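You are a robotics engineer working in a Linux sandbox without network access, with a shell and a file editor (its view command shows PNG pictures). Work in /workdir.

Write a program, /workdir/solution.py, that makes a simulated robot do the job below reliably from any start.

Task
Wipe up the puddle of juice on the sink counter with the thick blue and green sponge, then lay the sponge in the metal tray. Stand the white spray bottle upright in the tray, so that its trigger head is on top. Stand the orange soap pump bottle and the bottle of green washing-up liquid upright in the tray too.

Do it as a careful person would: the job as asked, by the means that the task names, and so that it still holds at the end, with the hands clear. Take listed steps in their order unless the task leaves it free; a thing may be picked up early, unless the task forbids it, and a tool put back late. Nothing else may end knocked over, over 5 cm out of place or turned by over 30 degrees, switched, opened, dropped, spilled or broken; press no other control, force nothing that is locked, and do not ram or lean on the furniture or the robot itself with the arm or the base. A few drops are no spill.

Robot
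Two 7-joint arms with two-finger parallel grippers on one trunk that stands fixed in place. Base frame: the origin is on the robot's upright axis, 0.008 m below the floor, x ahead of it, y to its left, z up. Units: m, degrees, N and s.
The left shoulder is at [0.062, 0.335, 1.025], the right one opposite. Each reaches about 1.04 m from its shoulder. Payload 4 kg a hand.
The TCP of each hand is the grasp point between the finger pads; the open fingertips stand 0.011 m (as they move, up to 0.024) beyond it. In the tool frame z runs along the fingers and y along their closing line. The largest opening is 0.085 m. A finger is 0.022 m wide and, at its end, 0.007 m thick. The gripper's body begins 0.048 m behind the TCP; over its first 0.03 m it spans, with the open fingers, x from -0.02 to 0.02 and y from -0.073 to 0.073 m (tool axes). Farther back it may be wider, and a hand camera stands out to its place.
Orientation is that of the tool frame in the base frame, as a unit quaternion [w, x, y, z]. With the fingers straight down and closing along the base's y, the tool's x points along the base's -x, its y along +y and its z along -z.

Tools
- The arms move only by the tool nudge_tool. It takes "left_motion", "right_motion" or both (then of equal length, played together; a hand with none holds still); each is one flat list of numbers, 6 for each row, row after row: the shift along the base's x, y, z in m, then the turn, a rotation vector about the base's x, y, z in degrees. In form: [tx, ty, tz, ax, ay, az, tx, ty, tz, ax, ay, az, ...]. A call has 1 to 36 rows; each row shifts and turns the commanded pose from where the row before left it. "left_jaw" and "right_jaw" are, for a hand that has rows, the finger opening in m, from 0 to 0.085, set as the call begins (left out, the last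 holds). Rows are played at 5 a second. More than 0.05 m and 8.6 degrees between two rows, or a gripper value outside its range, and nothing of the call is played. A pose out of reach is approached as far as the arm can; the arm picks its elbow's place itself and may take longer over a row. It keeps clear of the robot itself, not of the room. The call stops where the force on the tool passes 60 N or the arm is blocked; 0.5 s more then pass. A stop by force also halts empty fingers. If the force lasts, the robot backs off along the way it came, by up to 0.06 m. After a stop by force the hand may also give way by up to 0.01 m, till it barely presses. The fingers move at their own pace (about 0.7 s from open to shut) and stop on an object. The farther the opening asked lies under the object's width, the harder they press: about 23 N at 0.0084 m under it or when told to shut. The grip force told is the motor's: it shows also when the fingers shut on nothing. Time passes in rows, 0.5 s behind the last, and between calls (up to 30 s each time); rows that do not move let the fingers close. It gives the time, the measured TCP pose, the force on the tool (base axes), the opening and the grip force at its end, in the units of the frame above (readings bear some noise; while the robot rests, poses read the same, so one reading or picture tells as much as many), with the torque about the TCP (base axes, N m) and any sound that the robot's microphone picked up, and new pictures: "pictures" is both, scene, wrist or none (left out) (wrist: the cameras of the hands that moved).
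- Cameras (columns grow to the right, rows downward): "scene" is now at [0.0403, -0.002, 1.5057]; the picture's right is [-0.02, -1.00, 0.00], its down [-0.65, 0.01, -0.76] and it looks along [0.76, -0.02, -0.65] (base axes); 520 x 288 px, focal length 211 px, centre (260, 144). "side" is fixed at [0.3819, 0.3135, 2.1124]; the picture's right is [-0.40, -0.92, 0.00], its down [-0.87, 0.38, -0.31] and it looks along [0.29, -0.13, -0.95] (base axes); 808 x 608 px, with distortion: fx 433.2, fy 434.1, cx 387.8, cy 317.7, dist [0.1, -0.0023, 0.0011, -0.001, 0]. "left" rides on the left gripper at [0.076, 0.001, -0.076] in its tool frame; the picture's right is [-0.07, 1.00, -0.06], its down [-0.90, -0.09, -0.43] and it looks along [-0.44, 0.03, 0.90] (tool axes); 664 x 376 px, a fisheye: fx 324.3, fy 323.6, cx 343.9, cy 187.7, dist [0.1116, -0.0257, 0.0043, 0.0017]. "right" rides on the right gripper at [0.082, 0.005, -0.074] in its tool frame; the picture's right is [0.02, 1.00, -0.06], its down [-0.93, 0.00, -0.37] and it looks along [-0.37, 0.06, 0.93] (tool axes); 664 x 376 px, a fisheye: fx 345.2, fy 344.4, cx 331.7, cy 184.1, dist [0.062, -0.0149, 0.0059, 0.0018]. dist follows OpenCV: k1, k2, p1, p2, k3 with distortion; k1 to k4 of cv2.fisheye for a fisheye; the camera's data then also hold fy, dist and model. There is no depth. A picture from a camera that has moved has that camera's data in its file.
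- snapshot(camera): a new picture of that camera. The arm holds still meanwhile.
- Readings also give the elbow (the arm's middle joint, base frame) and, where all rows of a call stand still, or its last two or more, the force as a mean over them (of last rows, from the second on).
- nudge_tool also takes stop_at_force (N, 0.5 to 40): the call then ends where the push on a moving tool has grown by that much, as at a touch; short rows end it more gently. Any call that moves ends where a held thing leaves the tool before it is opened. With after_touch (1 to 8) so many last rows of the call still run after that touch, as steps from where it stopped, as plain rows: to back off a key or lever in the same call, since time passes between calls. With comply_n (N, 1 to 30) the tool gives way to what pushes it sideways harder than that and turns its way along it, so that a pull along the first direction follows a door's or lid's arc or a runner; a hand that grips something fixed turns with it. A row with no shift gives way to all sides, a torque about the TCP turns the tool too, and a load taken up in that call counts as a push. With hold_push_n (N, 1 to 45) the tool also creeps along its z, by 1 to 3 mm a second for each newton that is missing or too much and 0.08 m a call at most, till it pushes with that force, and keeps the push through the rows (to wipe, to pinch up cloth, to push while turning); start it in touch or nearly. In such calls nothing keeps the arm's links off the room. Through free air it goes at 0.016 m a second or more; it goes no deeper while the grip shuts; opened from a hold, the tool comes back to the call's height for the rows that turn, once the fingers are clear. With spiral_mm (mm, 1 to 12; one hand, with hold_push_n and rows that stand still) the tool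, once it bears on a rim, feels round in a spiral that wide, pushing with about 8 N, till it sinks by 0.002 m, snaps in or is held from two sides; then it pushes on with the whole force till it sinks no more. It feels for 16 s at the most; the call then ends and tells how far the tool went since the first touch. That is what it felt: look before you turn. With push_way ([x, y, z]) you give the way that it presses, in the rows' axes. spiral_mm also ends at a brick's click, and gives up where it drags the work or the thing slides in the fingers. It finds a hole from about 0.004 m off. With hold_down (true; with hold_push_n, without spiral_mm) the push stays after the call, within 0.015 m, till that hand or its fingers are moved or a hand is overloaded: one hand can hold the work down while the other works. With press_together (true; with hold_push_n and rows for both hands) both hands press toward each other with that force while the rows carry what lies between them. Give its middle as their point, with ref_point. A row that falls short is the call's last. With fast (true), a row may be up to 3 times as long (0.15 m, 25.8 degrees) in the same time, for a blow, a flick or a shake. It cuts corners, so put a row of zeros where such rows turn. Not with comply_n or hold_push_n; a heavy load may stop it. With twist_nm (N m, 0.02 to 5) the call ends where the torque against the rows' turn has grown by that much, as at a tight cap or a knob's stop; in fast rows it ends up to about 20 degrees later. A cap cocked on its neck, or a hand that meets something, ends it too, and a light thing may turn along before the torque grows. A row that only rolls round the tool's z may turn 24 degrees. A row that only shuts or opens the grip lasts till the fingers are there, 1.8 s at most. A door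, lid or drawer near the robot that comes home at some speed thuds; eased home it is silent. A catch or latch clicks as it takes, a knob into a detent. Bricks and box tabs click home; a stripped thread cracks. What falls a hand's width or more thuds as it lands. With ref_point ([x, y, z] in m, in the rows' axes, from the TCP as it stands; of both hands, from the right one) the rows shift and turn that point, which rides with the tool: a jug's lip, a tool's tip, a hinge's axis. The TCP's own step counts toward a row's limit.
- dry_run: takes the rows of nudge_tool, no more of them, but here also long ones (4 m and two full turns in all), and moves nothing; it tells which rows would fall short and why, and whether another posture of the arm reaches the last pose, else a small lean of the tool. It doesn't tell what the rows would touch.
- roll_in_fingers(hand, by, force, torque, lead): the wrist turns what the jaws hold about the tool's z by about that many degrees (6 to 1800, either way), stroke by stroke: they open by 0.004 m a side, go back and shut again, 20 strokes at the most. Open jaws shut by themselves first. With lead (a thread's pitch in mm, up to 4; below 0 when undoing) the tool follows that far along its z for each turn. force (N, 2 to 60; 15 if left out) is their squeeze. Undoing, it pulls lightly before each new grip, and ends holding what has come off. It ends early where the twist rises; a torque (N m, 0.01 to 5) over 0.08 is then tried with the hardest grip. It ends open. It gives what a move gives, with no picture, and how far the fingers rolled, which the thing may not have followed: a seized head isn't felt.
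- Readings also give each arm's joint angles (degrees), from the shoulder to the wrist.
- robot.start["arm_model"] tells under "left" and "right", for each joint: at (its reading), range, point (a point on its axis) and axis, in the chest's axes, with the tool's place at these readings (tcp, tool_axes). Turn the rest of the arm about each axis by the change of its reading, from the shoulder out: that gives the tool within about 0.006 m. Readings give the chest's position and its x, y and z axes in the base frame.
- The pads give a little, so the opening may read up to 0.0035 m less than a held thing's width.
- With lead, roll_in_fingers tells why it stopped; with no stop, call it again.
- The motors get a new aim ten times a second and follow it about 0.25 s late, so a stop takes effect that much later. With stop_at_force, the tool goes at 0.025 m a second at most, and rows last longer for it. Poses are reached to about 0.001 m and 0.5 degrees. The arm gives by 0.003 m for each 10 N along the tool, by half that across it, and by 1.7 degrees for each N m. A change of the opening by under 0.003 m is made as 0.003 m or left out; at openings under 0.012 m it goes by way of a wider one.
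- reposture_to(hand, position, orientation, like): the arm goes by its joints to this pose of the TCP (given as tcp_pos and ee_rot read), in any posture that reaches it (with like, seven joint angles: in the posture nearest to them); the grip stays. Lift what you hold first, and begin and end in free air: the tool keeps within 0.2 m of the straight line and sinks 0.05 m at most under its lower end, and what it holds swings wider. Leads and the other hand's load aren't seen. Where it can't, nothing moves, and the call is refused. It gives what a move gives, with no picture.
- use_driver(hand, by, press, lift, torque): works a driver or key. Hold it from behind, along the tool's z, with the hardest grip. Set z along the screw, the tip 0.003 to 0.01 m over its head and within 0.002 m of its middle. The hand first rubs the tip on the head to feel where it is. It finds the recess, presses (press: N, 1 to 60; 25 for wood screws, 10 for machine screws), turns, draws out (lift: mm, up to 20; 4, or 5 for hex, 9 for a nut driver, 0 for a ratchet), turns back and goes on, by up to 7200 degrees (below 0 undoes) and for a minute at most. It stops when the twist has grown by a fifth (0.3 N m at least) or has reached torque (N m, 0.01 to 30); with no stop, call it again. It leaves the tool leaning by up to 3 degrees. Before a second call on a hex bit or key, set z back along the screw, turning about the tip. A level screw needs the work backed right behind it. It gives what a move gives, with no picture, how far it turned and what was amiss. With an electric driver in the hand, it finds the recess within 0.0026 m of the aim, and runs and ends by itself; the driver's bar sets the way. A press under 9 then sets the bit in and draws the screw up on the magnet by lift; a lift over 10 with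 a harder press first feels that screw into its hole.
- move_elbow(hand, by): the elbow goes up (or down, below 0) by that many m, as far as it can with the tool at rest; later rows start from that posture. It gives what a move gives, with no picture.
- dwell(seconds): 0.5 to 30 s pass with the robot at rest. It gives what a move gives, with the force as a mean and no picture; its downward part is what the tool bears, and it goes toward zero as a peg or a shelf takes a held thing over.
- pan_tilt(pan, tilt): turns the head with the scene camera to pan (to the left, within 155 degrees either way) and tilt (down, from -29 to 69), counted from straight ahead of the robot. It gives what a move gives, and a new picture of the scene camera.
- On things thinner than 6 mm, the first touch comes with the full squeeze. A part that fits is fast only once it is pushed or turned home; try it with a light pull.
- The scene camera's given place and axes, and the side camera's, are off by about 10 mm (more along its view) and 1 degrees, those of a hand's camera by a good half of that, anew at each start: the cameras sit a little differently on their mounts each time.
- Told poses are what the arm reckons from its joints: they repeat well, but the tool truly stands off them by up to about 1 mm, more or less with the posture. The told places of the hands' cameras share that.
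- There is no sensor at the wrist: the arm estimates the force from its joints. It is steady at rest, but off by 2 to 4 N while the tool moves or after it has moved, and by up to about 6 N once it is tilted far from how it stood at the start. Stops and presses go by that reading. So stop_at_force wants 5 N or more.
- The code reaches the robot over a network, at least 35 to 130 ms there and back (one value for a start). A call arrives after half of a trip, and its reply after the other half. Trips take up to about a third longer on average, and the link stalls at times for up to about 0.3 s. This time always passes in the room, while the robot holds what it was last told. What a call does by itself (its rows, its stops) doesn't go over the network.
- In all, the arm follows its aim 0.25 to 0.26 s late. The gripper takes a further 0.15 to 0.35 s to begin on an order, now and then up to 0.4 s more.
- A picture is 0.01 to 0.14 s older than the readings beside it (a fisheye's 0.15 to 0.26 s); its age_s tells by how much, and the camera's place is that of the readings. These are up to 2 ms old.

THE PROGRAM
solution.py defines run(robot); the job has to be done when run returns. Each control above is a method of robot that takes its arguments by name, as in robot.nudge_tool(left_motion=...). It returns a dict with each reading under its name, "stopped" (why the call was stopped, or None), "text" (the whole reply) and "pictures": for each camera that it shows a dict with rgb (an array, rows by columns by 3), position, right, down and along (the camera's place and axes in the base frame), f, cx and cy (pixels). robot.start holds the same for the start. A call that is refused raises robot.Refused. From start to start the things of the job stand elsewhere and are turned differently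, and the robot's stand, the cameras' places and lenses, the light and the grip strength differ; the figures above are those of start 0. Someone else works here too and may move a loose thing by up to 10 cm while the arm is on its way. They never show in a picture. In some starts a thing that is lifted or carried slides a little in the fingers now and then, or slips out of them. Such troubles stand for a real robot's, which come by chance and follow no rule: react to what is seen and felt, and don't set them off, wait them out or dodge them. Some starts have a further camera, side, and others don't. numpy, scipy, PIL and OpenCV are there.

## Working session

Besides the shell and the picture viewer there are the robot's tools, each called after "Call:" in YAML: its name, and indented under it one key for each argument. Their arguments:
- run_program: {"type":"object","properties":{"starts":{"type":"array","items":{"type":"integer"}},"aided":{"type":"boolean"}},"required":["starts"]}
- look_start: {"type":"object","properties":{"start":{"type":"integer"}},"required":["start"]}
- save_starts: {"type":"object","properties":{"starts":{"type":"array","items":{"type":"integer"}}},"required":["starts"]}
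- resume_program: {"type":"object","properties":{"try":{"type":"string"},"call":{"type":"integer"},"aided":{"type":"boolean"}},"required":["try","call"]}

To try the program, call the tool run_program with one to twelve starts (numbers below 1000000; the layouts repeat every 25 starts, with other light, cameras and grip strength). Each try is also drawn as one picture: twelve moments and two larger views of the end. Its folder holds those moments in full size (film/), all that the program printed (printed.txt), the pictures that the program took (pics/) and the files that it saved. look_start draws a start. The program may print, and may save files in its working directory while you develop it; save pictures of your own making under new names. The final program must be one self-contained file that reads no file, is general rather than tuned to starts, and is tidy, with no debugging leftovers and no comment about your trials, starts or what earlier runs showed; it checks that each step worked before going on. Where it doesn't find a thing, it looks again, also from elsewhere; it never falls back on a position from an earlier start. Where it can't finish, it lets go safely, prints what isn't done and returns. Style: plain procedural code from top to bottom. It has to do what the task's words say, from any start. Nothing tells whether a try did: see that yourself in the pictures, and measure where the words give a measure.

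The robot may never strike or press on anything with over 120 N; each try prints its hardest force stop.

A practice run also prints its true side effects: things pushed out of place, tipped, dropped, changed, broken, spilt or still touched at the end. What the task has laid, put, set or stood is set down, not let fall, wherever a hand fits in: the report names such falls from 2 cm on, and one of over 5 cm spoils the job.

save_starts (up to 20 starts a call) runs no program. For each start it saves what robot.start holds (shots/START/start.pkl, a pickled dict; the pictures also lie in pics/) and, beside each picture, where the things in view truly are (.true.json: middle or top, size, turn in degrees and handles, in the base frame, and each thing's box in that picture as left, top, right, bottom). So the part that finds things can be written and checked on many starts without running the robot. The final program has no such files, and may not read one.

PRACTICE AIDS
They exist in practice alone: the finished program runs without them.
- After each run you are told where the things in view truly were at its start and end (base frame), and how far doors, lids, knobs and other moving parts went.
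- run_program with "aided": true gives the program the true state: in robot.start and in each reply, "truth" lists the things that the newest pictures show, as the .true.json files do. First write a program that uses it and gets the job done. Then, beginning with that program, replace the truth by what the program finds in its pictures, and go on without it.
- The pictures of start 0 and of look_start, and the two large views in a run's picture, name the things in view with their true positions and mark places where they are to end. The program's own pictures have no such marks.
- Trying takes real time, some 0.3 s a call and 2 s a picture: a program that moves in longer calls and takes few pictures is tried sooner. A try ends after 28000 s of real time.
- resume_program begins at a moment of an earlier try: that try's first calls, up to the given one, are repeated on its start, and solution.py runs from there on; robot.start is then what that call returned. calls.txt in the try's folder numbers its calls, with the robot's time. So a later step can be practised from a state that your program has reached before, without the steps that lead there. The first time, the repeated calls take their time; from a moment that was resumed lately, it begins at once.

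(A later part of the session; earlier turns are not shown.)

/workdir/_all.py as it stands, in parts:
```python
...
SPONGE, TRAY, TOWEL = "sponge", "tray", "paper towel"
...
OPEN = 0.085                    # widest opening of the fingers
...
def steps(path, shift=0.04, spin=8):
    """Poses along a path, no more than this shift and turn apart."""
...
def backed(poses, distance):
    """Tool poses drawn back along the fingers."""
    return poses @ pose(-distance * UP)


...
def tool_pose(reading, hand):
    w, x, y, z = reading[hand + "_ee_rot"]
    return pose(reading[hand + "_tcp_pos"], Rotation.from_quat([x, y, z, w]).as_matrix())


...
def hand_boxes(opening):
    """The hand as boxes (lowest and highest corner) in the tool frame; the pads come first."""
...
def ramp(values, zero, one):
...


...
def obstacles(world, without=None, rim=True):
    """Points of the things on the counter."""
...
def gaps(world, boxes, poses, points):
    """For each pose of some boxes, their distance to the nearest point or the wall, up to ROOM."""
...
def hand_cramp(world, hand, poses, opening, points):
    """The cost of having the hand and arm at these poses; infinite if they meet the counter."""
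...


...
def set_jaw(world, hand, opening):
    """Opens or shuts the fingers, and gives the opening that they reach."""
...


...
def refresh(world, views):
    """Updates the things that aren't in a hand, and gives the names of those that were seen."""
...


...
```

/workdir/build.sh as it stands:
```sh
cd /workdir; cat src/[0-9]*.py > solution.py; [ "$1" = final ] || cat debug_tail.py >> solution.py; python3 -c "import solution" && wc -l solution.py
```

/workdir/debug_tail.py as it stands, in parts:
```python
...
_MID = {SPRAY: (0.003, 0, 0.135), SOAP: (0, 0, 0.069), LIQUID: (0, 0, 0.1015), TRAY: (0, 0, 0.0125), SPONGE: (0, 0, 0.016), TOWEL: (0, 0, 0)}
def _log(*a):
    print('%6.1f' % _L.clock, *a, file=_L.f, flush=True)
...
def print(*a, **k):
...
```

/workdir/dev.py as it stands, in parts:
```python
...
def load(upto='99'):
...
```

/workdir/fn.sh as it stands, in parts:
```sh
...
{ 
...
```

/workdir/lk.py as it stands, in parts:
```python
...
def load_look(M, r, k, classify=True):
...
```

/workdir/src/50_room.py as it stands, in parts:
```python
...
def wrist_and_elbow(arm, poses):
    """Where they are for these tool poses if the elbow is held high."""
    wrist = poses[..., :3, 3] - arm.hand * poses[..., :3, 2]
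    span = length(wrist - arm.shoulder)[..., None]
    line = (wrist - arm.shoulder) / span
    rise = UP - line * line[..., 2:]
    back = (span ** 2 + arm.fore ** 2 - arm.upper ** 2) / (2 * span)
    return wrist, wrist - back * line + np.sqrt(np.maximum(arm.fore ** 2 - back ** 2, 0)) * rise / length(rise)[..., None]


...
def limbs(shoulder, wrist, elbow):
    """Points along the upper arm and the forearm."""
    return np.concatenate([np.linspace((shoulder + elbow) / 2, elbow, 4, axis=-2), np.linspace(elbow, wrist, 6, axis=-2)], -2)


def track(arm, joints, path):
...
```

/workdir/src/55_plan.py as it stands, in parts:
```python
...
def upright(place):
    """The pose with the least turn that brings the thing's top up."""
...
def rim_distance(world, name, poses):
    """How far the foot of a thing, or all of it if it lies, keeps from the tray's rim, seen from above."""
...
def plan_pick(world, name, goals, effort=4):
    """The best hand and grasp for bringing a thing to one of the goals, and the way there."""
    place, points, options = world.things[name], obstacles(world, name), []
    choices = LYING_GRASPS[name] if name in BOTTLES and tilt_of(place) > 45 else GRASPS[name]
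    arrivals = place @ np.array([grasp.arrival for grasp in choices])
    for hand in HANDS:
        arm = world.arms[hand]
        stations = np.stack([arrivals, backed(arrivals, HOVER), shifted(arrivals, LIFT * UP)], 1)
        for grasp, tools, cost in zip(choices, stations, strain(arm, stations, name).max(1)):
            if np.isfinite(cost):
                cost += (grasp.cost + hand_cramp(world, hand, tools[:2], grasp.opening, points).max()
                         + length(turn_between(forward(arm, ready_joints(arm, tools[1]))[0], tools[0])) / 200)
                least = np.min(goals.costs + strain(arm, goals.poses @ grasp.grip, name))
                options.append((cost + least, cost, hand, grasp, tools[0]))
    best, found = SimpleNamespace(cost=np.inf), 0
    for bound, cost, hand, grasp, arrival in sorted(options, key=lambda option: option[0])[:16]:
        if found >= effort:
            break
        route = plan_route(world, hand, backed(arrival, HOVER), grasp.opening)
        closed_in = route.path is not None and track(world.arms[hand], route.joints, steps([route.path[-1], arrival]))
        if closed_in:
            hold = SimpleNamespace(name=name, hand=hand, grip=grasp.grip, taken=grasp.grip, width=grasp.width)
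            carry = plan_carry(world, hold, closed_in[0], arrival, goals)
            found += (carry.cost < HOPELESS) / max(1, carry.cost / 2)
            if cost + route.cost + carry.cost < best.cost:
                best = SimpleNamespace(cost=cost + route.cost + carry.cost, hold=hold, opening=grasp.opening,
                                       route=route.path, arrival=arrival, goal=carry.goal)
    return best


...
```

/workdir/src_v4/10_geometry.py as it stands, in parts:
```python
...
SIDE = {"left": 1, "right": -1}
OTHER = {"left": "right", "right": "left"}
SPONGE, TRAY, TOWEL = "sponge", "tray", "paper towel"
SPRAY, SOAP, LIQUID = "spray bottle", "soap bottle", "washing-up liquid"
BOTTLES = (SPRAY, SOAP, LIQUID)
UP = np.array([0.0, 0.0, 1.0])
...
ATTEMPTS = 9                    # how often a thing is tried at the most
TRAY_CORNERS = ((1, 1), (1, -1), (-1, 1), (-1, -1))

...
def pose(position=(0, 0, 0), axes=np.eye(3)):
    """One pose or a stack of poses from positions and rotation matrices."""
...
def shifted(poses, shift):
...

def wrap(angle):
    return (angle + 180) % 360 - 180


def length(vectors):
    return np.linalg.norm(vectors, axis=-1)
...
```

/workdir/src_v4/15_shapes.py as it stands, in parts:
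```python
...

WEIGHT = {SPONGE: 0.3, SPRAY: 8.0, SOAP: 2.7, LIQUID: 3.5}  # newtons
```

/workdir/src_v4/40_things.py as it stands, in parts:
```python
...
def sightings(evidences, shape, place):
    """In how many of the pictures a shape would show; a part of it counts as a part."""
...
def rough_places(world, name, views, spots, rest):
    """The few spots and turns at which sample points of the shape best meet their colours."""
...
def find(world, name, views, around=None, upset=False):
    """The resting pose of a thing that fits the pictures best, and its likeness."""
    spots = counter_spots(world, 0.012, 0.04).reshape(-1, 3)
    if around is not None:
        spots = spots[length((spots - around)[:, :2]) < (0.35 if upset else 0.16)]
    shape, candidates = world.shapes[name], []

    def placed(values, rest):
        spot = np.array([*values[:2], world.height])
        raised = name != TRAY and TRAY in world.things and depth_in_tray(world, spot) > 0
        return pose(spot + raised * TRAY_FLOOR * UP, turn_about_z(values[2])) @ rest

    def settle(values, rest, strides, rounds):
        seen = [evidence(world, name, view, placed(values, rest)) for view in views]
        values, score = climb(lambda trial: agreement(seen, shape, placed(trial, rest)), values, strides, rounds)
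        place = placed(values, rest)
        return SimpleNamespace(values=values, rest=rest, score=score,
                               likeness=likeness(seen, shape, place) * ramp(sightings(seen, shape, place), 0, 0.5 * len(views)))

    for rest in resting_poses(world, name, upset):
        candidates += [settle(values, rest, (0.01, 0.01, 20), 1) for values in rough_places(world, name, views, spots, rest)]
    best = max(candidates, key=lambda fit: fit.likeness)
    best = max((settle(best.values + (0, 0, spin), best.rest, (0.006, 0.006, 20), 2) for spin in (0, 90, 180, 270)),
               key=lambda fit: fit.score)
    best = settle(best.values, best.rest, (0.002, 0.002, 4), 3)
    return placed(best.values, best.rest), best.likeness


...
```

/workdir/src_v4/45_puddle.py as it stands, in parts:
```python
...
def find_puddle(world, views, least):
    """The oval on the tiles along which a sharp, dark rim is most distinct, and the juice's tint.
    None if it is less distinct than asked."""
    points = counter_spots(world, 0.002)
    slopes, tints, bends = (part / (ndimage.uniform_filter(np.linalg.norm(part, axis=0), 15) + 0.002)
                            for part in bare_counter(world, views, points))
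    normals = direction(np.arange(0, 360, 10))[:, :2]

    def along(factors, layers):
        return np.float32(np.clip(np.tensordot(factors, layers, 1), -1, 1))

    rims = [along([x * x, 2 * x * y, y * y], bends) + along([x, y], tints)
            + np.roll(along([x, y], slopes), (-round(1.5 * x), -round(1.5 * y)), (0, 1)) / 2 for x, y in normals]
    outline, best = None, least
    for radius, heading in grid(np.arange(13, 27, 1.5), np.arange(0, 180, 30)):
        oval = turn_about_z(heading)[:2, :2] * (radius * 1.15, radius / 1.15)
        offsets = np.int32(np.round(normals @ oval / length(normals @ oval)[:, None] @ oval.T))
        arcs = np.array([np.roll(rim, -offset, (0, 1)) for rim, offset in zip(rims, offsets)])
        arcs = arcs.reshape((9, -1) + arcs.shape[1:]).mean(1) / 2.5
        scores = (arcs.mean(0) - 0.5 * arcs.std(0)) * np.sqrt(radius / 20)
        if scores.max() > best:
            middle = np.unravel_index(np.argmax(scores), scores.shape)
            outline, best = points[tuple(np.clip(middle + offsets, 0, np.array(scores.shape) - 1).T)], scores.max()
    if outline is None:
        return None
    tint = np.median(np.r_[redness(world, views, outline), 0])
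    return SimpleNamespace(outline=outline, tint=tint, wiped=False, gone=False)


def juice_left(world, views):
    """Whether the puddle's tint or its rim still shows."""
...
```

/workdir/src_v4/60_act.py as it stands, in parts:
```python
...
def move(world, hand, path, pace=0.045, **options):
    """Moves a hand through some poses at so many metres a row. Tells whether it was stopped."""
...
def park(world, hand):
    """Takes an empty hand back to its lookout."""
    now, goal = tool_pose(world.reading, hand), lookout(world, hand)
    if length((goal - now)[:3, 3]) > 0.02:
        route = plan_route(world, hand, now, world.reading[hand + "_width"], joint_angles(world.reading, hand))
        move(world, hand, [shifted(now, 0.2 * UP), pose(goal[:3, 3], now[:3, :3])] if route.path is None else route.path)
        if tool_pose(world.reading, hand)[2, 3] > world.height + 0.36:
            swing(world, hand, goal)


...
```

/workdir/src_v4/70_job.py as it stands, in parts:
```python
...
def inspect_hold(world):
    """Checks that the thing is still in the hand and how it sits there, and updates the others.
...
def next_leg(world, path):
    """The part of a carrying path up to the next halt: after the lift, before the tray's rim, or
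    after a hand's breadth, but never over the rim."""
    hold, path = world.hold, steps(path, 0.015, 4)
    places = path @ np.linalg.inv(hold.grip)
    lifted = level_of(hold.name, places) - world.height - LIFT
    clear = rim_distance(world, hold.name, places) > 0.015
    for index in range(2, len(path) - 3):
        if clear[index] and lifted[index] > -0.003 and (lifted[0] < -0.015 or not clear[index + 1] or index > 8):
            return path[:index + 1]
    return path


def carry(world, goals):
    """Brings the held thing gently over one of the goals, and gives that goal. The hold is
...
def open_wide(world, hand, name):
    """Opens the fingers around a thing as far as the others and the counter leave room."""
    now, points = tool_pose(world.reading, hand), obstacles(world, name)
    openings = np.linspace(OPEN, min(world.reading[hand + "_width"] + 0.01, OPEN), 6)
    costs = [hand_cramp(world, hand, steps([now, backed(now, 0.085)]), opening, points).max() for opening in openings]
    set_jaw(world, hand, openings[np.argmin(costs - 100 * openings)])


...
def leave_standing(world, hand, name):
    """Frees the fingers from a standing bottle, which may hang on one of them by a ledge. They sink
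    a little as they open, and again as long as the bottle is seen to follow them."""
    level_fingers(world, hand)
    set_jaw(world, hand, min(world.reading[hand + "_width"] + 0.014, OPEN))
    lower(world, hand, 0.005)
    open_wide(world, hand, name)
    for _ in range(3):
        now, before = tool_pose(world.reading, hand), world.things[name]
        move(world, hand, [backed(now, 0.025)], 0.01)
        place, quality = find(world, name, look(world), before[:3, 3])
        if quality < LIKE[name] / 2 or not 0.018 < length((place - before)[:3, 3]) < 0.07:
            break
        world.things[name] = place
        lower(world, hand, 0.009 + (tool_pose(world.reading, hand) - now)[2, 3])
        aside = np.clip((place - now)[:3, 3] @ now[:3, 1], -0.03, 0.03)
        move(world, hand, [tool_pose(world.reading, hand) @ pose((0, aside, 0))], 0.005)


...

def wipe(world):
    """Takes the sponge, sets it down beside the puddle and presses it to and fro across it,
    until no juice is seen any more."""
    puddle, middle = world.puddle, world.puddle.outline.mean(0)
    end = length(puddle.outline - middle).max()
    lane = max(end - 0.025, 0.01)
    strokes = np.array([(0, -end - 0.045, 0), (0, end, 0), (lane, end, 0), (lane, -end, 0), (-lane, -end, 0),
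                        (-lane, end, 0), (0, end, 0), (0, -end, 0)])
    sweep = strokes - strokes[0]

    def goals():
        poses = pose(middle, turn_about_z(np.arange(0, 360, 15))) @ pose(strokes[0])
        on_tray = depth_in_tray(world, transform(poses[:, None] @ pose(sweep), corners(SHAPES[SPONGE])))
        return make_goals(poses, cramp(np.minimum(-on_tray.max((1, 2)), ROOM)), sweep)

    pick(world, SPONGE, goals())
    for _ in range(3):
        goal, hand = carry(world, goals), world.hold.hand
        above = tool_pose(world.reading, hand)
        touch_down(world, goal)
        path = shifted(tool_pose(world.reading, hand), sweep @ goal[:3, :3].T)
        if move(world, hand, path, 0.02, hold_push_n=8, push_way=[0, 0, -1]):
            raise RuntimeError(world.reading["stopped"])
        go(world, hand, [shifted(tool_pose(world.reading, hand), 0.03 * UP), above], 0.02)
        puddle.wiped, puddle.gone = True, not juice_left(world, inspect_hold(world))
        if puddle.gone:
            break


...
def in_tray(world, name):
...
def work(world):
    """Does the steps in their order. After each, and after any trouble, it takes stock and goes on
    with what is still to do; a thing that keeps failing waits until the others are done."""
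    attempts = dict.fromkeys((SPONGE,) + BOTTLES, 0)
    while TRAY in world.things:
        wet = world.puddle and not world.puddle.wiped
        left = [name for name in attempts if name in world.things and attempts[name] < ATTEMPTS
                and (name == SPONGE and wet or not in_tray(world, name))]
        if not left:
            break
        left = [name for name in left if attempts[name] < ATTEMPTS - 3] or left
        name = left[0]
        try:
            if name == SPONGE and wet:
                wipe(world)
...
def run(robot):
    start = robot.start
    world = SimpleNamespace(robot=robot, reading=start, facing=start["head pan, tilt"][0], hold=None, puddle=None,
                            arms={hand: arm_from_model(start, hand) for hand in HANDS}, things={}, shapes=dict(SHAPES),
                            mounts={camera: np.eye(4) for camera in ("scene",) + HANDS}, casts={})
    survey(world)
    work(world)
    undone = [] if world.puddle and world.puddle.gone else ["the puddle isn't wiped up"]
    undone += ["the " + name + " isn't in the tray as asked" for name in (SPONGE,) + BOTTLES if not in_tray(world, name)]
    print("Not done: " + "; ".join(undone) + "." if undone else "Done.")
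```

```bash
cd /workdir && python3 - <<'E'
def sub(f,*pairs):
    s=open(f).read()
    for a,b in pairs:
        assert s.count(a)==1,(f,a); s=s.replace(a,b)
    open(f,'w').write(s)
sub('src/40_things.py',
('''        return SimpleNamespace(values=values, rest=rest, score=score,
                               likeness=likeness(seen, shape, place) * ramp(sightings(seen, shape, place), 0, 0.5 * len(views)))
''','''        in_view = ramp(sightings(seen, shape, place), 0, 0.5 * len(views))
        return SimpleNamespace(values=values, rest=rest, score=score, likeness=in_view * likeness(seen, shape, place))
'''),
('''        candidates += [settle(values, rest, (0.01, 0.01, 20), 1) for values in rough_places(world, name, views, spots, rest)]
''','''        for values in rough_places(world, name, views, spots, rest):
            candidates.append(settle(values, rest, (0.01, 0.01, 20), 1))
'''))
sub('src/50_room.py',
('''    return wrist, wrist - back * line + np.sqrt(np.maximum(arm.fore ** 2 - back ** 2, 0)) * rise / length(rise)[..., None]
''','''    height = np.sqrt(np.maximum(arm.fore ** 2 - back ** 2, 0))
    return wrist, wrist - back * line + height * rise / length(rise)[..., None]
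'''),
('''    return np.concatenate([np.linspace((shoulder + elbow) / 2, elbow, 4, axis=-2), np.linspace(elbow, wrist, 6, axis=-2)], -2)
''','''    return np.concatenate([np.linspace((shoulder + elbow) / 2, elbow, 4, axis=-2),
                           np.linspace(elbow, wrist, 6, axis=-2)], -2)
'''))
sub('src/60_act.py',
('''        move(world, hand, [shifted(now, 0.2 * UP), pose(goal[:3, 3], now[:3, :3])] if route.path is None else route.path)
''','''        straight_up = [shifted(now, 0.2 * UP), pose(goal[:3, 3], now[:3, :3])]
        move(world, hand, straight_up if route.path is None else route.path)
'''))
sub('src/45_puddle.py',('wiped=False, gone=False','passes=0, gone=False'))
sub('src/70_job.py',
('''    undone += ["the " + name + " isn't in the tray as asked" for name in (SPONGE,) + BOTTLES if not in_tray(world, name)]
''','''    for name in (SPONGE,) + BOTTLES:
        if not in_tray(world, name):
            undone.append("the " + name + " isn't in the tray as asked")
'''),
('''def wipe(world):''','''def needs_wiping(world):
    return world.puddle is not None and not world.puddle.gone and world.puddle.passes < PASSES


def wipe(world):'''),
('''    for _ in range(3):
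        goal, hand = carry(world, goals), world.hold.hand''','''    while needs_wiping(world):
        goal, hand = carry(world, goals), world.hold.hand'''),
('''        puddle.wiped, puddle.gone = True, not juice_left(world, inspect_hold(world))
        if puddle.gone:
            break
''','''        puddle.passes, puddle.gone = puddle.passes + 1, not juice_left(world, inspect_hold(world))
'''),
('''        wet = world.puddle and not world.puddle.wiped
''','''        wet = needs_wiping(world)
'''))
sub('src/10_geometry.py',('''TRAY_CORNERS =''','''PASSES = 3                      # how often the puddle is wiped at the most
TRAY_CORNERS ='''))
E
bash build.sh; python3 - <<'E'
import ast,re,glob
s=''.join(open(f).read() for f in sorted(glob.glob('/workdir/src/[0-9]*.py'))); t=ast.parse(s)
names=[n.name for n in t.body if isinstance(n,ast.FunctionDef)]+[x.id for n in t.body if isinstance(n,ast.Assign) for y in n.targets for x in ast.walk(y) if isinstance(x,ast.Name)]
print('unused',[n for n in names if len(re.findall(r'\b'+n+r'\b',s))<2])
for f in ast.walk(t):
    if isinstance(f,ast.FunctionDef):
        st={n.id for n in ast.walk(f) if isinstance(n,ast.Name) and isinstance(n.ctx,ast.Store)}|{a.arg for a in f.args.args}; ld={n.id for n in ast.walk(f) if isinstance(n,ast.Name) and isinstance(n.ctx,ast.Load)}
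        if st-ld-{'_'}: print(f.name,st-ld)
print([m.start() for m in re.finditer(r'\n\n\n\n',s)], [s[m.start()-30:m.end()+70] for m in re.finditer(r'[^\n]\n\n# ---',s)])
E
```

```text
1655 solution.py
unused ['wrap', 'run', 'OTHER']
plan_pick {'bound'}
[] ['P: 2.7, LIQUID: 3.5}  # newtons\n\n# ---------------------------------------------------------------- the robo']
```

Call:
run_program:
  starts: [79,80,81,82,83,84,85,86,87,88,89,90]
  aided: true

```text
start 79: the program ran to its end; ended at 253 s after 205 calls; force stops 0; side effects: none; picture: runs/032_start79/film.png
truly, at the start (base frame, m): sponge middle [0.768, 0.444, 0.935]; baking tray middle [0.598, 0.031, 0.931], turned 96.0 degrees; spray bottle middle [0.606, -0.343, 1.053], turned -28.0 degrees; hand soap bottle middle [0.791, 0.171, 0.987], turned 103.0 degrees; washing-up liquid bottle middle [0.912, 0.167, 1.02], turned 86.0 degrees; spray bottle trigger middle [0.573, -0.326, 1.143], turned to -0.0 degrees (shut 0.0, open 20.0)
truly, at the end (base frame, m): sponge middle [0.533, 0.121, 0.939]; baking tray middle [0.598, 0.031, 0.931], turned 96.0 degrees; spray bottle middle [0.556, -0.096, 1.058], turned -13.0 degrees; hand soap bottle middle [0.675, -0.036, 0.991], turned 48.0 degrees; washing-up liquid bottle middle [0.648, 0.157, 1.024], turned 37.0 degrees
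truly, parts that move: spray bottle trigger turns from 0 (shut) to 20 (open) degrees: -0 at the start, -0 to -0 on the way, -0 at the end; hand soap pump slides from 0 (shut) to 12 (open) mm: -0 at the start, -0 to -0 on the way, -0 at the end; hanging paper towel turns from 0 (shut) to 50 (open) degrees: -0 at the start, -0 to -0 on the way, -0 at the end
Done.

start 80: the program ran to its end; ended at 345 s after 263 calls; force stops 0; side effects: none; picture: runs/032_start80/film.png
truly, at the start (base frame, m): sponge middle [0.627, 0.445, 0.929]; baking tray middle [0.691, -0.042, 0.926], turned -152.0 degrees; spray bottle middle [0.73, -0.549, 1.047], turned 166.0 degrees; hand soap bottle middle [0.986, 0.096, 0.981], turned 170.0 degrees; washing-up liquid bottle middle [0.814, 0.367, 1.014], turned -92.0 degrees
truly, at the end (base frame, m): sponge middle [0.549, -0.039, 0.934]; baking tray middle [0.691, -0.042, 0.926], turned -152.0 degrees; spray bottle middle [0.61, -0.166, 1.052], turned 161.0 degrees; hand soap bottle middle [0.854, -0.047, 0.986], turned 145.0 degrees; washing-up liquid bottle middle [0.763, 0.096, 1.019], turned -95.0 degrees
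truly, parts that move: hand soap pump slides from 0 (shut) to 12 (open) mm: -0 at the start, -0 to -0 on the way, -0 at the end; spray bottle trigger turns from 0 (shut) to 20 (open) degrees: -0 at the start, -0 to -0 on the way, -0 at the end; hanging paper towel turns from 0 (shut) to 50 (open) degrees: -0 at the start, -0 to -0 on the way, -0 at the end
Trouble: the soap bottle has slid in the fingers
Done.

start 81: the program ran to its end; ended at 350 s after 250 calls; force stops 0; side effects: none; picture: runs/032_start81/film.png
truly, at the start (base frame, m): sponge middle [0.581, 0.293, 0.935]; baking tray middle [0.625, -0.213, 0.931], turned 146.0 degrees; spray bottle middle [0.486, -0.85, 1.054], turned 30.0 degrees; hand soap bottle middle [0.879, -0.391, 0.988], turned -3.0 degrees; washing-up liquid bottle middle [0.963, -0.061, 1.021], turned -18.0 degrees
truly, at the end (base frame, m): sponge middle [0.526, -0.205, 0.94]; baking tray middle [0.625, -0.213, 0.931], turned 146.0 degrees; spray bottle middle [0.734, -0.227, 1.058], turned 98.0 degrees; hand soap bottle middle [0.674, -0.334, 0.992], turned 5.0 degrees; washing-up liquid bottle middle [0.579, -0.103, 1.025], turned -35.0 degrees
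truly, parts that move: spray bottle trigger turns from 0 (shut) to 20 (open) degrees: -0 at the start, -0 to -0 on the way, -0 at the end; hand soap pump slides from 0 (shut) to 12 (open) mm: -0 at the start, -0 to -0 on the way, -0 at the end; hanging paper towel turns from 0 (shut) to 50 (open) degrees: -0 at the start, -0 to -0 on the way, -0 at the end
Trouble: stopped in row 10 (right hand): the held thing left the tool; the commanded pose is now the measured one
Done.

start 82: the program ran to its end; ended at 473 s after 351 calls; force stops 0; side effects: none; picture: runs/032_start82/film.png
truly, at the start (base frame, m): sponge middle [0.524, 0.368, 0.929]; baking tray middle [0.647, -0.087, 0.925], turned 55.0 degrees; spray bottle middle [0.675, -0.419, 1.047], turned -69.0 degrees; hand soap bottle middle [0.985, -0.147, 0.981], turned 88.0 degrees; washing-up liquid bottle middle [0.952, 0.301, 1.014], turned 158.0 degrees; spray bottle trigger middle [0.662, -0.385, 1.137], turned to -0.0 degrees (shut 0.0, open 20.0)
truly, at the end (base frame, m): sponge middle [0.518, -0.112, 0.933]; baking tray middle [0.618, -0.063, 0.925], turned 55.0 degrees; spray bottle middle [0.676, -0.021, 1.051], turned -13.0 degrees; hand soap bottle middle [0.597, -0.211, 0.986], turned 140.0 degrees; washing-up liquid bottle middle [0.628, 0.07, 1.018], turned 178.0 degrees
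truly, parts that move: spray bottle trigger turns from 0 (shut) to 20 (open) degrees: -0 at the start, -0 to -0 on the way, -0 at the end; hand soap pump slides from 0 (shut) to 12 (open) mm: -0 at the start, -0 to -0 on the way, -0 at the end; hanging paper towel turns from 0 (shut) to 50 (open) degrees: -0 at the start, -0 to -0 on the way, -0 at the end
Trouble: stopped in row 7 (right hand): the held thing left the tool; the commanded pose is now the measured one
Trouble: the spray bottle has slid in the fingers
Trouble: the soap bottle has slid in the fingers
Done.

start 83: the program ran to its end; ended at 267 s after 206 calls; force stops 0; side effects: none; picture: runs/032_start83/film.png
truly, at the start (base frame, m): sponge middle [0.488, 0.48, 0.944]; baking tray middle [0.644, 0.116, 0.94], turned -179.0 degrees; spray bottle middle [0.65, -0.225, 1.062], turned -99.0 degrees; hand soap bottle middle [0.935, -0.008, 0.996], turned 123.0 degrees; washing-up liquid bottle middle [0.927, 0.347, 1.029], turned 54.0 degrees; spray bottle trigger middle [0.656, -0.189, 1.153], turned to -0.0 degrees (shut 0.0, open 20.0)
truly, at the end (base frame, m): sponge middle [0.533, 0.167, 0.948]; baking tray middle [0.644, 0.116, 0.94], turned -179.0 degrees; spray bottle middle [0.766, 0.058, 1.066], turned -115.0 degrees; hand soap bottle middle [0.522, 0.028, 1.001], turned 164.0 degrees; washing-up liquid bottle middle [0.749, 0.196, 1.033], turned 25.0 degrees
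truly, parts that move: spray bottle trigger turns from 0 (shut) to 20 (open) degrees: -0 at the start, -0 to -0 on the way, -0 at the end; hand soap pump slides from 0 (shut) to 12 (open) mm: -0 at the start, -0 to -0 on the way, -0 at the end; hanging paper towel turns from 0 (shut) to 50 (open) degrees: -0 at the start, -0 to -0 on the way, -0 at the end
Done.

start 84: the program ran to its end; ended at 277 s after 219 calls; force stops 0; side effects: none; picture: runs/032_start84/film.png
truly, at the start (base frame, m): sponge middle [0.758, 0.562, 0.936]; baking tray middle [0.622, -0.048, 0.933], turned 30.0 degrees; spray bottle middle [0.723, -0.358, 1.055], turned 84.0 degrees; hand soap bottle middle [0.951, -0.061, 0.989], turned -138.0 degrees; washing-up liquid bottle middle [0.797, 0.383, 1.022], turned -82.0 degrees
truly, at the end (base frame, m): sponge middle [0.491, -0.052, 0.941]; baking tray middle [0.622, -0.048, 0.933], turned 30.0 degrees; spray bottle middle [0.761, -0.037, 1.059], turned 116.0 degrees; hand soap bottle middle [0.546, -0.182, 0.994], turned -109.0 degrees; washing-up liquid bottle middle [0.685, 0.08, 1.026], turned -105.0 degrees
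truly, parts that move: spray bottle trigger turns from 0 (shut) to 20 (open) degrees: -0 at the start, -0 to -0 on the way, -0 at the end; swivel spout turns from -74 (shut) to 0 (open) degrees: 0 at the start, 0 to 0 on the way, 0 at the end; hand soap pump slides from 0 (shut) to 12 (open) mm: -0 at the start, -0 to -0 on the way, -0 at the end; hanging paper towel turns from 0 (shut) to 50 (open) degrees: -0 at the start, -0 to -0 on the way, -0 at the end
Done.

start 85: the program ran to its end; ended at 336 s after 282 calls; force stops 0; side effects: none; picture: runs/032_start85/film.png
truly, at the start (base frame, m): sponge middle [0.791, 0.451, 0.933]; baking tray middle [0.654, -0.088, 0.93], turned 74.0 degrees; spray bottle middle [0.517, -0.479, 1.051], turned -56.0 degrees; hand soap bottle middle [1.004, 0.084, 0.985], turned 76.0 degrees; washing-up liquid bottle middle [0.845, 0.303, 1.018], turned 20.0 degrees; spray bottle trigger middle [0.496, -0.449, 1.142], turned to -0.0 degrees (shut 0.0, open 20.0)
truly, at the end (base frame, m): sponge middle [0.617, 0.034, 0.937]; baking tray middle [0.654, -0.088, 0.93], turned 74.0 degrees; spray bottle middle [0.553, -0.203, 1.056], turned -20.0 degrees; hand soap bottle middle [0.711, -0.194, 0.99], turned 25.0 degrees; washing-up liquid bottle middle [0.754, 0.025, 1.022], turned -26.0 degrees
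truly, parts that move: spray bottle trigger turns from 0 (shut) to 20 (open) degrees: -0 at the start, -0 to -0 on the way, -0 at the end; hand soap pump slides from 0 (shut) to 12 (open) mm: -0 at the start, -0 to -0 on the way, -0 at the end; hanging paper towel turns from 0 (shut) to 50 (open) degrees: -0 at the start, -0 to -0 on the way, -0 at the end
Trouble: the sponge has slid in the fingers
Trouble: stopped in row 8 (left hand): the held thing left the tool; the commanded pose is now the measured one
Done.

start 86: the program ran to its end; ended at 363 s after 270 calls; force stops 0; side effects: none; picture: runs/032_start86/film.png
truly, at the start (base frame, m): sponge middle [0.763, -0.019, 0.932]; baking tray middle [0.514, -0.372, 0.929], turned -47.0 degrees; spray bottle middle [0.246, -0.663, 1.05], turned 154.0 degrees; hand soap bottle middle [0.641, -0.816, 0.984], turned -95.0 degrees; washing-up liquid bottle middle [0.845, -0.512, 1.017], turned -153.0 degrees; spray bottle trigger middle [0.279, -0.679, 1.141], turned to -0.0 degrees (shut 0.0, open 20.0)
truly, at the end (base frame, m): sponge middle [0.469, -0.246, 0.937]; baking tray middle [0.514, -0.372, 0.929], turned -47.0 degrees; spray bottle middle [0.381, -0.357, 1.056], turned 149.0 degrees; hand soap bottle middle [0.67, -0.413, 0.989], turned -25.0 degrees; washing-up liquid bottle middle [0.545, -0.527, 1.021], turned -135.0 degrees; spray bottle trigger middle [0.413, -0.376, 1.146], turned to -0.0 degrees (shut 0.0, open 20.0); washing-up liquid cap middle [0.546, -0.527, 1.114], turned -135.0 degrees
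truly, parts that move: spray bottle trigger turns from 0 (shut) to 20 (open) degrees: -0 at the start, -0 to -0 on the way, -0 at the end; hanging paper towel turns from 0 (shut) to 50 (open) degrees: -0 at the start, -0 to -0 on the way, -0 at the end; hand soap pump slides from 0 (shut) to 12 (open) mm: -0 at the start, -0 to -0 on the way, -0 at the end
Trouble: stopped in row 5 (right hand): the held thing left the tool; the commanded pose is now the measured one
Trouble: stopped in row 5 (right hand): the held thing left the tool; the commanded pose is now the measured one
Done.

start 87: the program ran to its end; ended at 272 s after 224 calls; force stops 0; side effects: none; picture: runs/032_start87/film.png
truly, at the start (base frame, m): sponge middle [0.602, 0.441, 0.941]; baking tray middle [0.679, -0.156, 0.937], turned 89.0 degrees; spray bottle middle [0.574, -0.48, 1.06], turned 77.0 degrees; hand soap bottle middle [0.928, -0.084, 0.994], turned -135.0 degrees; washing-up liquid bottle middle [0.832, 0.292, 1.026], turned 105.0 degrees; spray bottle trigger middle [0.566, -0.515, 1.15], turned to -0.0 degrees (shut 0.0, open 20.0)
truly, at the end (base frame, m): sponge middle [0.621, -0.07, 0.945]; baking tray middle [0.679, -0.156, 0.937], turned 89.0 degrees; spray bottle middle [0.746, -0.262, 1.063], turned 118.0 degrees; hand soap bottle middle [0.603, -0.266, 0.998], turned -169.0 degrees; washing-up liquid bottle middle [0.738, -0.044, 1.03], turned 54.0 degrees
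truly, parts that move: spray bottle trigger turns from 0 (shut) to 20 (open) degrees: -0 at the start, -0 to -0 on the way, -0 at the end; hand soap pump slides from 0 (shut) to 12 (open) mm: -0 at the start, -0 to -0 on the way, -0 at the end; hanging paper towel turns from 0 (shut) to 50 (open) degrees: -0 at the start, -0 to -0 on the way, -0 at the end
Done.

start 88: the program ran to its end; ended at 284 s after 249 calls; force stops 0; side effects: none; picture: runs/032_start88/film.png
truly, at the start (base frame, m): sponge middle [0.751, 0.532, 0.944]; baking tray middle [0.648, -0.133, 0.941], turned -175.0 degrees; spray bottle middle [0.67, -0.457, 1.063], turned -35.0 degrees; hand soap bottle middle [0.958, 0.265, 0.997], turned 144.0 degrees; washing-up liquid bottle middle [0.754, 0.389, 1.029], turned -27.0 degrees; spray bottle trigger middle [0.64, -0.436, 1.153], turned to -0.0 degrees (shut 0.0, open 20.0)
truly, at the end (base frame, m): sponge middle [0.529, -0.102, 0.949]; baking tray middle [0.648, -0.133, 0.941], turned -175.0 degrees; spray bottle middle [0.75, -0.202, 1.067], turned 7.0 degrees; hand soap bottle middle [0.761, -0.049, 1.001], turned 147.0 degrees; washing-up liquid bottle middle [0.536, -0.234, 1.034], turned -25.0 degrees; washing-up liquid cap middle [0.536, -0.234, 1.127], turned -25.0 degrees
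truly, parts that move: spray bottle trigger turns from 0 (shut) to 20 (open) degrees: -0 at the start, -0 to -0 on the way, -0 at the end; hand soap pump slides from 0 (shut) to 12 (open) mm: -0 at the start, -0 to -0 on the way, -0 at the end; swivel spout turns from -74 (shut) to 0 (open) degrees: 0 at the start, 0 to 0 on the way, 0 at the end; hanging paper towel turns from 0 (shut) to 50 (open) degrees: -0 at the start, -0 to -0 on the way, -0 at the end
Done.

start 89: the program ran to its end; ended at 291 s after 248 calls; force stops 0; side effects: none; picture: runs/032_start89/film.png
truly, at the start (base frame, m): sponge middle [0.589, 0.591, 0.929]; baking tray middle [0.724, -0.007, 0.926], turned 83.0 degrees; spray bottle middle [0.469, -0.593, 1.048], turned 101.0 degrees; hand soap bottle middle [0.921, -0.18, 0.982], turned -106.0 degrees; washing-up liquid bottle middle [0.835, 0.465, 1.014], turned 35.0 degrees
truly, at the end (base frame, m): sponge middle [0.666, 0.109, 0.933]; baking tray middle [0.724, -0.007, 0.926], turned 83.0 degrees; spray bottle middle [0.647, -0.135, 1.052], turned 161.0 degrees; hand soap bottle middle [0.795, -0.155, 0.986], turned -72.0 degrees; washing-up liquid bottle middle [0.817, 0.104, 1.019], turned 44.0 degrees
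truly, parts that move: spray bottle trigger turns from 0 (shut) to 20 (open) degrees: -0 at the start, -0 to -0 on the way, -0 at the end; hand soap pump slides from 0 (shut) to 12 (open) mm: -0 at the start, -0 to -0 on the way, -0 at the end; hanging paper towel turns from 0 (shut) to 50 (open) degrees: -0 at the start, -0 to -0 on the way, -0 at the end
Trouble: the spray bottle has slid in the fingers
Done.

start 90: the program ran to its end; ended at 266 s after 205 calls; force stops 0; side effects: none; picture: runs/032_start90/film.png
truly, at the start (base frame, m): sponge middle [0.733, 0.344, 0.932]; baking tray middle [0.724, -0.095, 0.928], turned 99.0 degrees; spray bottle middle [0.62, -0.502, 1.051], turned 162.0 degrees; hand soap bottle middle [0.936, 0.129, 0.985], turned -3.0 degrees; washing-up liquid bottle middle [0.833, 0.24, 1.017], turned -1.0 degrees
truly, at the end (base frame, m): sponge middle [0.65, -0.016, 0.936]; baking tray middle [0.724, -0.095, 0.928], turned 99.0 degrees; spray bottle middle [0.686, -0.221, 1.055], turned 157.0 degrees; hand soap bottle middle [0.799, -0.114, 0.989], turned -54.0 degrees; washing-up liquid bottle middle [0.765, 0.032, 1.021], turned -35.0 degrees
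truly, parts that move: spray bottle trigger turns from 0 (shut) to 20 (open) degrees: -0 at the start, -0 to -0 on the way, -0 at the end; hand soap pump slides from 0 (shut) to 12 (open) mm: -0 at the start, -0 to -0 on the way, -0 at the end; hanging paper towel turns from 0 (shut) to 50 (open) degrees: -0 at the start, -0 to -0 on the way, -0 at the end
Done.
```

```bash
cd /workdir && . fn.sh; grep -E "PICK|PRINT" runs/032_start82/log.txt | cut -c1-110; t=$(grep "T:tray" runs/032_start82/log.txt | head -1 | awk '{print int($1)}'); grep "T:tray" runs/032_start82/log.txt | sed 's/ q \[[^]]*\]//' | cut -c1-260; S 032_start82 $((t-8)) $((t+8)) 220; grep -l "T:tray" runs/032_*/log.txt
```

```text
  31.1 PICK sponge left az 180 pitch 80 h 0.032 skew 0 cost 1.3
 106.0 PICK spray bottle right az 180 pitch 30 h 0.258 skew 0 cost 2.2
 126.3 PRINT Trouble: stopped in row 7 (right hand): the held thing left the tool; the commanded pose is now t
 136.4 PICK spray bottle right az -120 pitch -35 h 0.177 skew 0 cost 11.5
 159.2 PRINT Trouble: the spray bottle has slid in the fingers
 186.2 PICK spray bottle right az -105 pitch 12 h 0.187 skew 0 cost 5.2
 255.1 PICK soap bottle right az -67 pitch 20 h 0.133 skew 0 cost 1.9
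 293.6 PRINT Trouble: the soap bottle has slid in the fingers
 318.6 PICK soap bottle right az -82 pitch 12 h 0.132 skew 0 cost 2.9
 409.6 PICK washing-up liquid left az 0 pitch 22 h 0.193 skew 0 cost 1.9
 472.4 PRINT Done.
 177.2 #142 nudge r 1 {'right_jaw': 0.085} [0.8172, -0.2222, 0.9503] F [0.8, -4.4, 0.3] w 0.0848 0.0    T:spon [0.528, -0.126, 0.933] yNone tNone T:tray [0.63, -0.079, 0.925] y55.0 t0 T:spra [0.808, -0.272, 0.938] y6.0 t93
 178.5 #143 nudge r 4  [0.7858, -0.2077, 0.998] F [0.0, -0.3, -0.8] w 0.0851 0.1    T:spon [0.525, -0.124, 0.933] yNone tNone T:tray [0.626, -0.077, 0.925] y55.0 t0 T:spra [0.805, -0.27, 0.939] y7.0 t91
 218.2 #162 nudge r 14  [0.7065, -0.1367, 1.1161] F [3.2, -1.1, -5.8] w 0.0307 35.0    T:tray [0.625, -0.074, 0.925] y54.0 t0 T:spra [0.715, -0.158, 1.059] y6.0 t28
 221.5 #163 nudge r 14  [0.7307, -0.0226, 1.1445] F [4.9, 0.3, -6.6] w 0.0307 34.4    T:spon [0.518, -0.112, 0.933] yNone tNone T:tray [0.618, -0.063, 0.925] y55.0 t0 T:spra [0.734, -0.008, 1.086] y-4.0 t5
 171.0 #137 nudge r 2  [0.8161, -0.2192, 0.9978] F [-0.6, 0.1, -7.1] w 0.0307 36.8   
 174.8 #138 nudge r 18 {'saf': 6} [0.8152, -0.2203, 0.9482] F [0.2, -0.5, -4.9] w 0.0307 36.3 row 16 (right hand): FORCE   T:spra [0.816, -0.278, 0.939] y-3.0 t91
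 174.8   INHAND spray  at [0.813, -0.279, 0.937] yaw 176 tilt 91 ERR [-3, -1, -2] dyaw -1 truetilt 91 slid 1
 177.2 #142 nudge r 1 {'right_jaw': 0.085} [0.8172, -0.2222, 0.9503] F [0.8, -4.4, 0.3] w 0.0848 0.0    T:spon [0.528, -0.126, 0.933] yNone tNone T:tray [0.63, -0.079, 0.925] y55.0 t0 T:spra [0.808, -0.272, 0.938] y6.0 t
 178.5 #143 nudge r 4  [0.7858, -0.2077, 0.998] F [0.0, -0.3, -0.8] w 0.0851 0.1    T:spon [0.525, -0.124, 0.933] yNone tNone T:tray [0.626, -0.077, 0.925] y55.0 t0 T:spra [0.805, -0.27, 0.939] y7.0 t91
 182.6 #144 nudge r 14  [0.5323, -0.1747, 1.4269] F [0.6, -1.1, -0.2] w 0.0851 0.0   
runs/032_start82/log.txt
```

View /workdir/runs/032_start82/film.png

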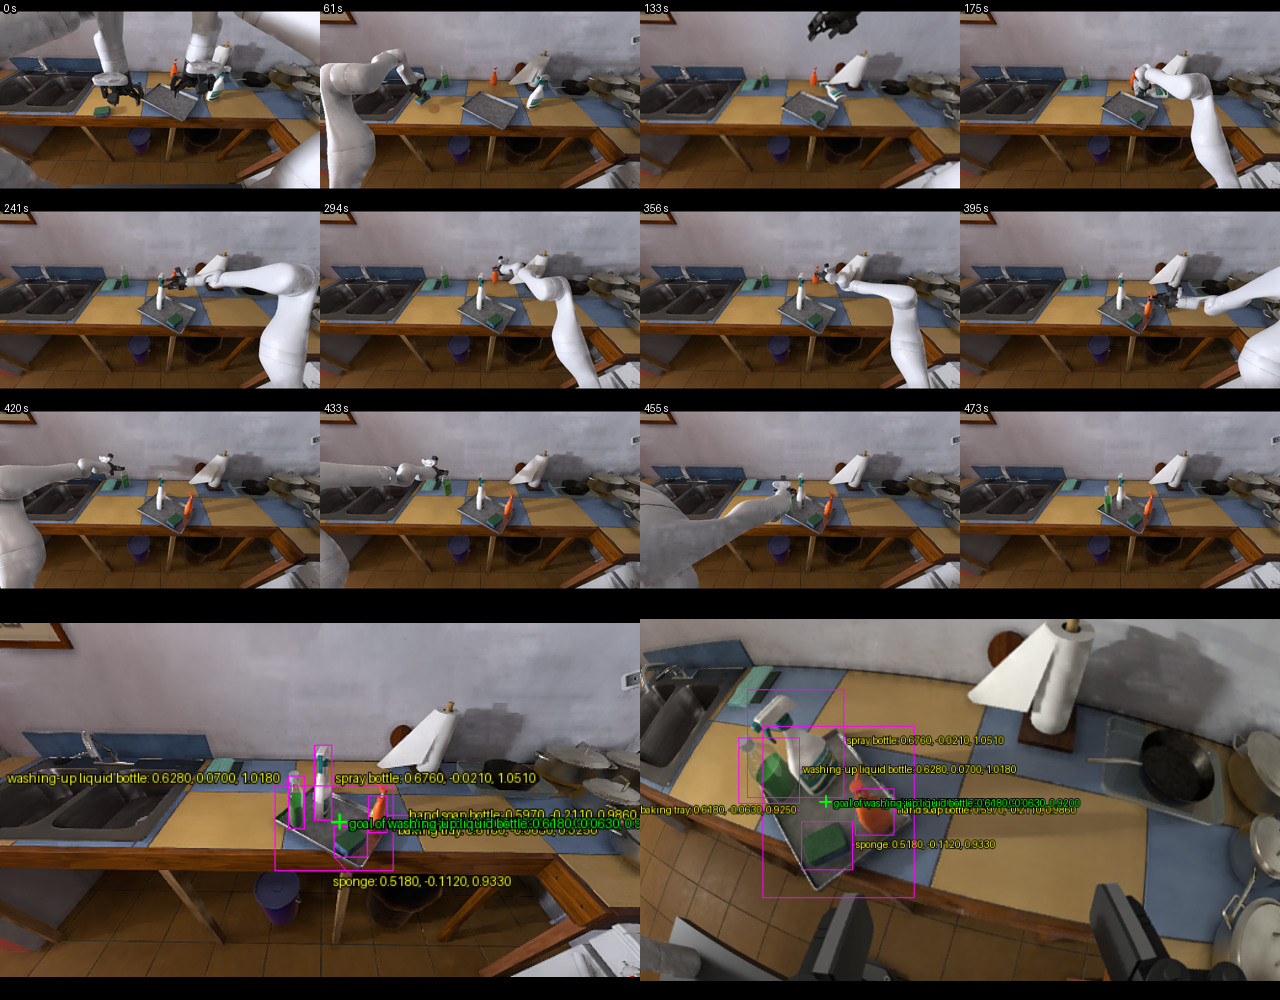

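```bash
cd /workdir && . fn.sh; S 032_start82 200 228 170 | cut -c1-170; grep LOOK runs/032_start82/log.txt | awk '$1>170 && $1<176'; cat > t56.py <<'E'
from dev import *; M=load(); from _all import *; import lk,re
w,vs,t=lk.load_look(M,'32:82',sys.argv[1]); h=w.hold.hand; refresh(w,vs)
now,points=tool_pose(w.reading,h),obstacles(w,w.hold.name)
for o in np.linspace(OPEN,0.03,6): print(round(o,3),hand_cramp(w,h,steps([now,backed(now,0.085)]),o,points).round(1),gaps(w,hand_boxes(o),now[None],points).round(3))
print(w.things[TRAY][:3,3],t[TRAY]['centre'])
E
python3 t56.py $(grep LOOK runs/032_start82/log.txt | awk '$1>170 && $1<176 {print $3}' | tail -1)
```

```text
 200.7 #149 repos r 0  [0.5363, -0.1897, 1.4273] F [0.8, 0.1, 0.8] w 0.0851 0.0   
 204.2 #150 nudge r 14 {'right_jaw': 0.06400000000000002} [0.7667, -0.1991, 1.0445] F [0.1, 0.5, 0.1] w 0.0643 0.0   
 206.2 #154 nudge r 5  [0.7825, -0.208, 0.9989] F [0.8, 0.5, 0.7] w 0.0643 0.1   
 207.9 #158 nudge r 4  [0.7923, -0.2121, 0.9712] F [-1.4, -0.4, 0.7] w 0.0643 0.0   
 209.6 #159 nudge r 6 {'saf': 12} [0.7975, -0.2145, 0.9508] F [0.6, 0.3, 0.0] w 0.0643 0.0   
 211.4 #160 nudge r 1 {'right_jaw': 0.0} [0.7972, -0.2141, 0.951] F [-0.1, 0.3, -0.4] w 0.0312 36.8   
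 214.8 #161 nudge r 13  [0.6955, -0.2449, 0.9966] F [2.4, 1.2, -3.6] w 0.0307 35.5    T:spra [0.709, -0.299, 0.973] y14.0 t75
 218.2 #162 nudge r 14  [0.7065, -0.1367, 1.1161] F [3.2, -1.1, -5.8] w 0.0307 35.0    T:tray [0.625, -0.074, 0.925] y54.0 t0 T:spra [0.715, -0.158, 1.059] y6.0 t28
 221.5 #163 nudge r 14  [0.7307, -0.0226, 1.1445] F [4.9, 0.3, -6.6] w 0.0307 34.4    T:spon [0.518, -0.112, 0.933] yNone tNone T:tray [0.618, -0.063, 0.925] y55.0 t0 T:s
 221.5   INHAND spray  at [0.733, -0.004, 1.084] yaw 175 tilt 5 ERR [-1, 3, -2] dyaw -1 truetilt 5 slid 9
 223.9 #167 move_ r 0 {'by': 0.3} [0.7307, -0.0219, 1.1441] F [5.0, 1.2, -6.4] w 0.0307 33.6  [('right hand out of reach', 'row 1')] 
 226.1 #168 nudge r 4  [0.7256, -0.0137, 1.1471] F [4.1, -0.3, -8.1] w 0.0307 34.3    T:spra [0.725, -0.004, 1.088] y-3.0 t1
 174.8 LOOK 27 
0.085 [inf 0.1 0.  0. ] [0.018]
0.074 [inf 0.1 0.  0. ] [0.023]
0.063 [inf 0.1 0.  0. ] [0.028]
0.052 [inf 0.1 0.  0. ] [0.03]
0.041 [inf  0.  0.  0.] [0.03]
0.03 [0.2 0.  0.  0. ] [0.03]
[ 0.6427338  -0.08475871  0.91202431] [0.647, -0.087, 0.925]
```

```bash
cd /workdir && python3 - <<'E'
def sub(f,*pairs):
    s=open(f).read()
    for a,b in pairs:
        assert s.count(a)==1,(f,a); s=s.replace(a,b)
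    open(f,'w').write(s)
sub('src/70_job.py',
('''    openings = np.linspace(OPEN, min(world.reading[hand + "_width"] + 0.01, OPEN), 6)
    costs = [hand_cramp(world, hand, steps([now, backed(now, 0.085)]), opening, points).max() for opening in openings]
    set_jaw(world, hand, openings[np.argmin(costs - 100 * openings)])
''','''    openings = np.linspace(min(world.reading[hand + "_width"] + 0.012, OPEN), OPEN, 6)
    way_out = steps([now, backed(now, 0.085)])
    costs = np.array([hand_cramp(world, hand, way_out, opening, points).max() for opening in openings])
    set_jaw(world, hand, openings[np.argmin(costs - 100 * openings * (costs < 20))])
'''),
('''    after a hand's breadth, but never over the rim."""''','''    after a hand's breadth. Over the rim it halts only with a thing that is still being turned upright."""'''),
('''    clear = rim_distance(world, hold.name, places) > 0.015
''','''    clear = (rim_distance(world, hold.name, places) > 0.015) | (places[:, 2, 2] < 0.95)
'''))
sub('src/10_geometry.py',('''OTHER = {"left": "right", "right": "left"}
''',''),('''def wrap(angle):
    return (angle + 180) % 360 - 180


''',''))
sub('src/15_shapes.py',('''
WEIGHT = {SPONGE: 0.3, SPRAY: 8.0, SOAP: 2.7, LIQUID: 3.5}  # newtons
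''','''WEIGHT = {SPONGE: 0.3, SPRAY: 8.0, SOAP: 2.7, LIQUID: 3.5}  # newtons

'''))
sub('src/55_plan.py',('for bound, cost, hand','for _, cost, hand'))
sub('debug_tail.py',('def _log(*a):','def wrap(a): return (a + 180) % 360 - 180\ndef _log(*a):'))
E
bash build.sh; rm -rf src_v5; cp -r src src_v5
```

```text
1652 solution.py
```

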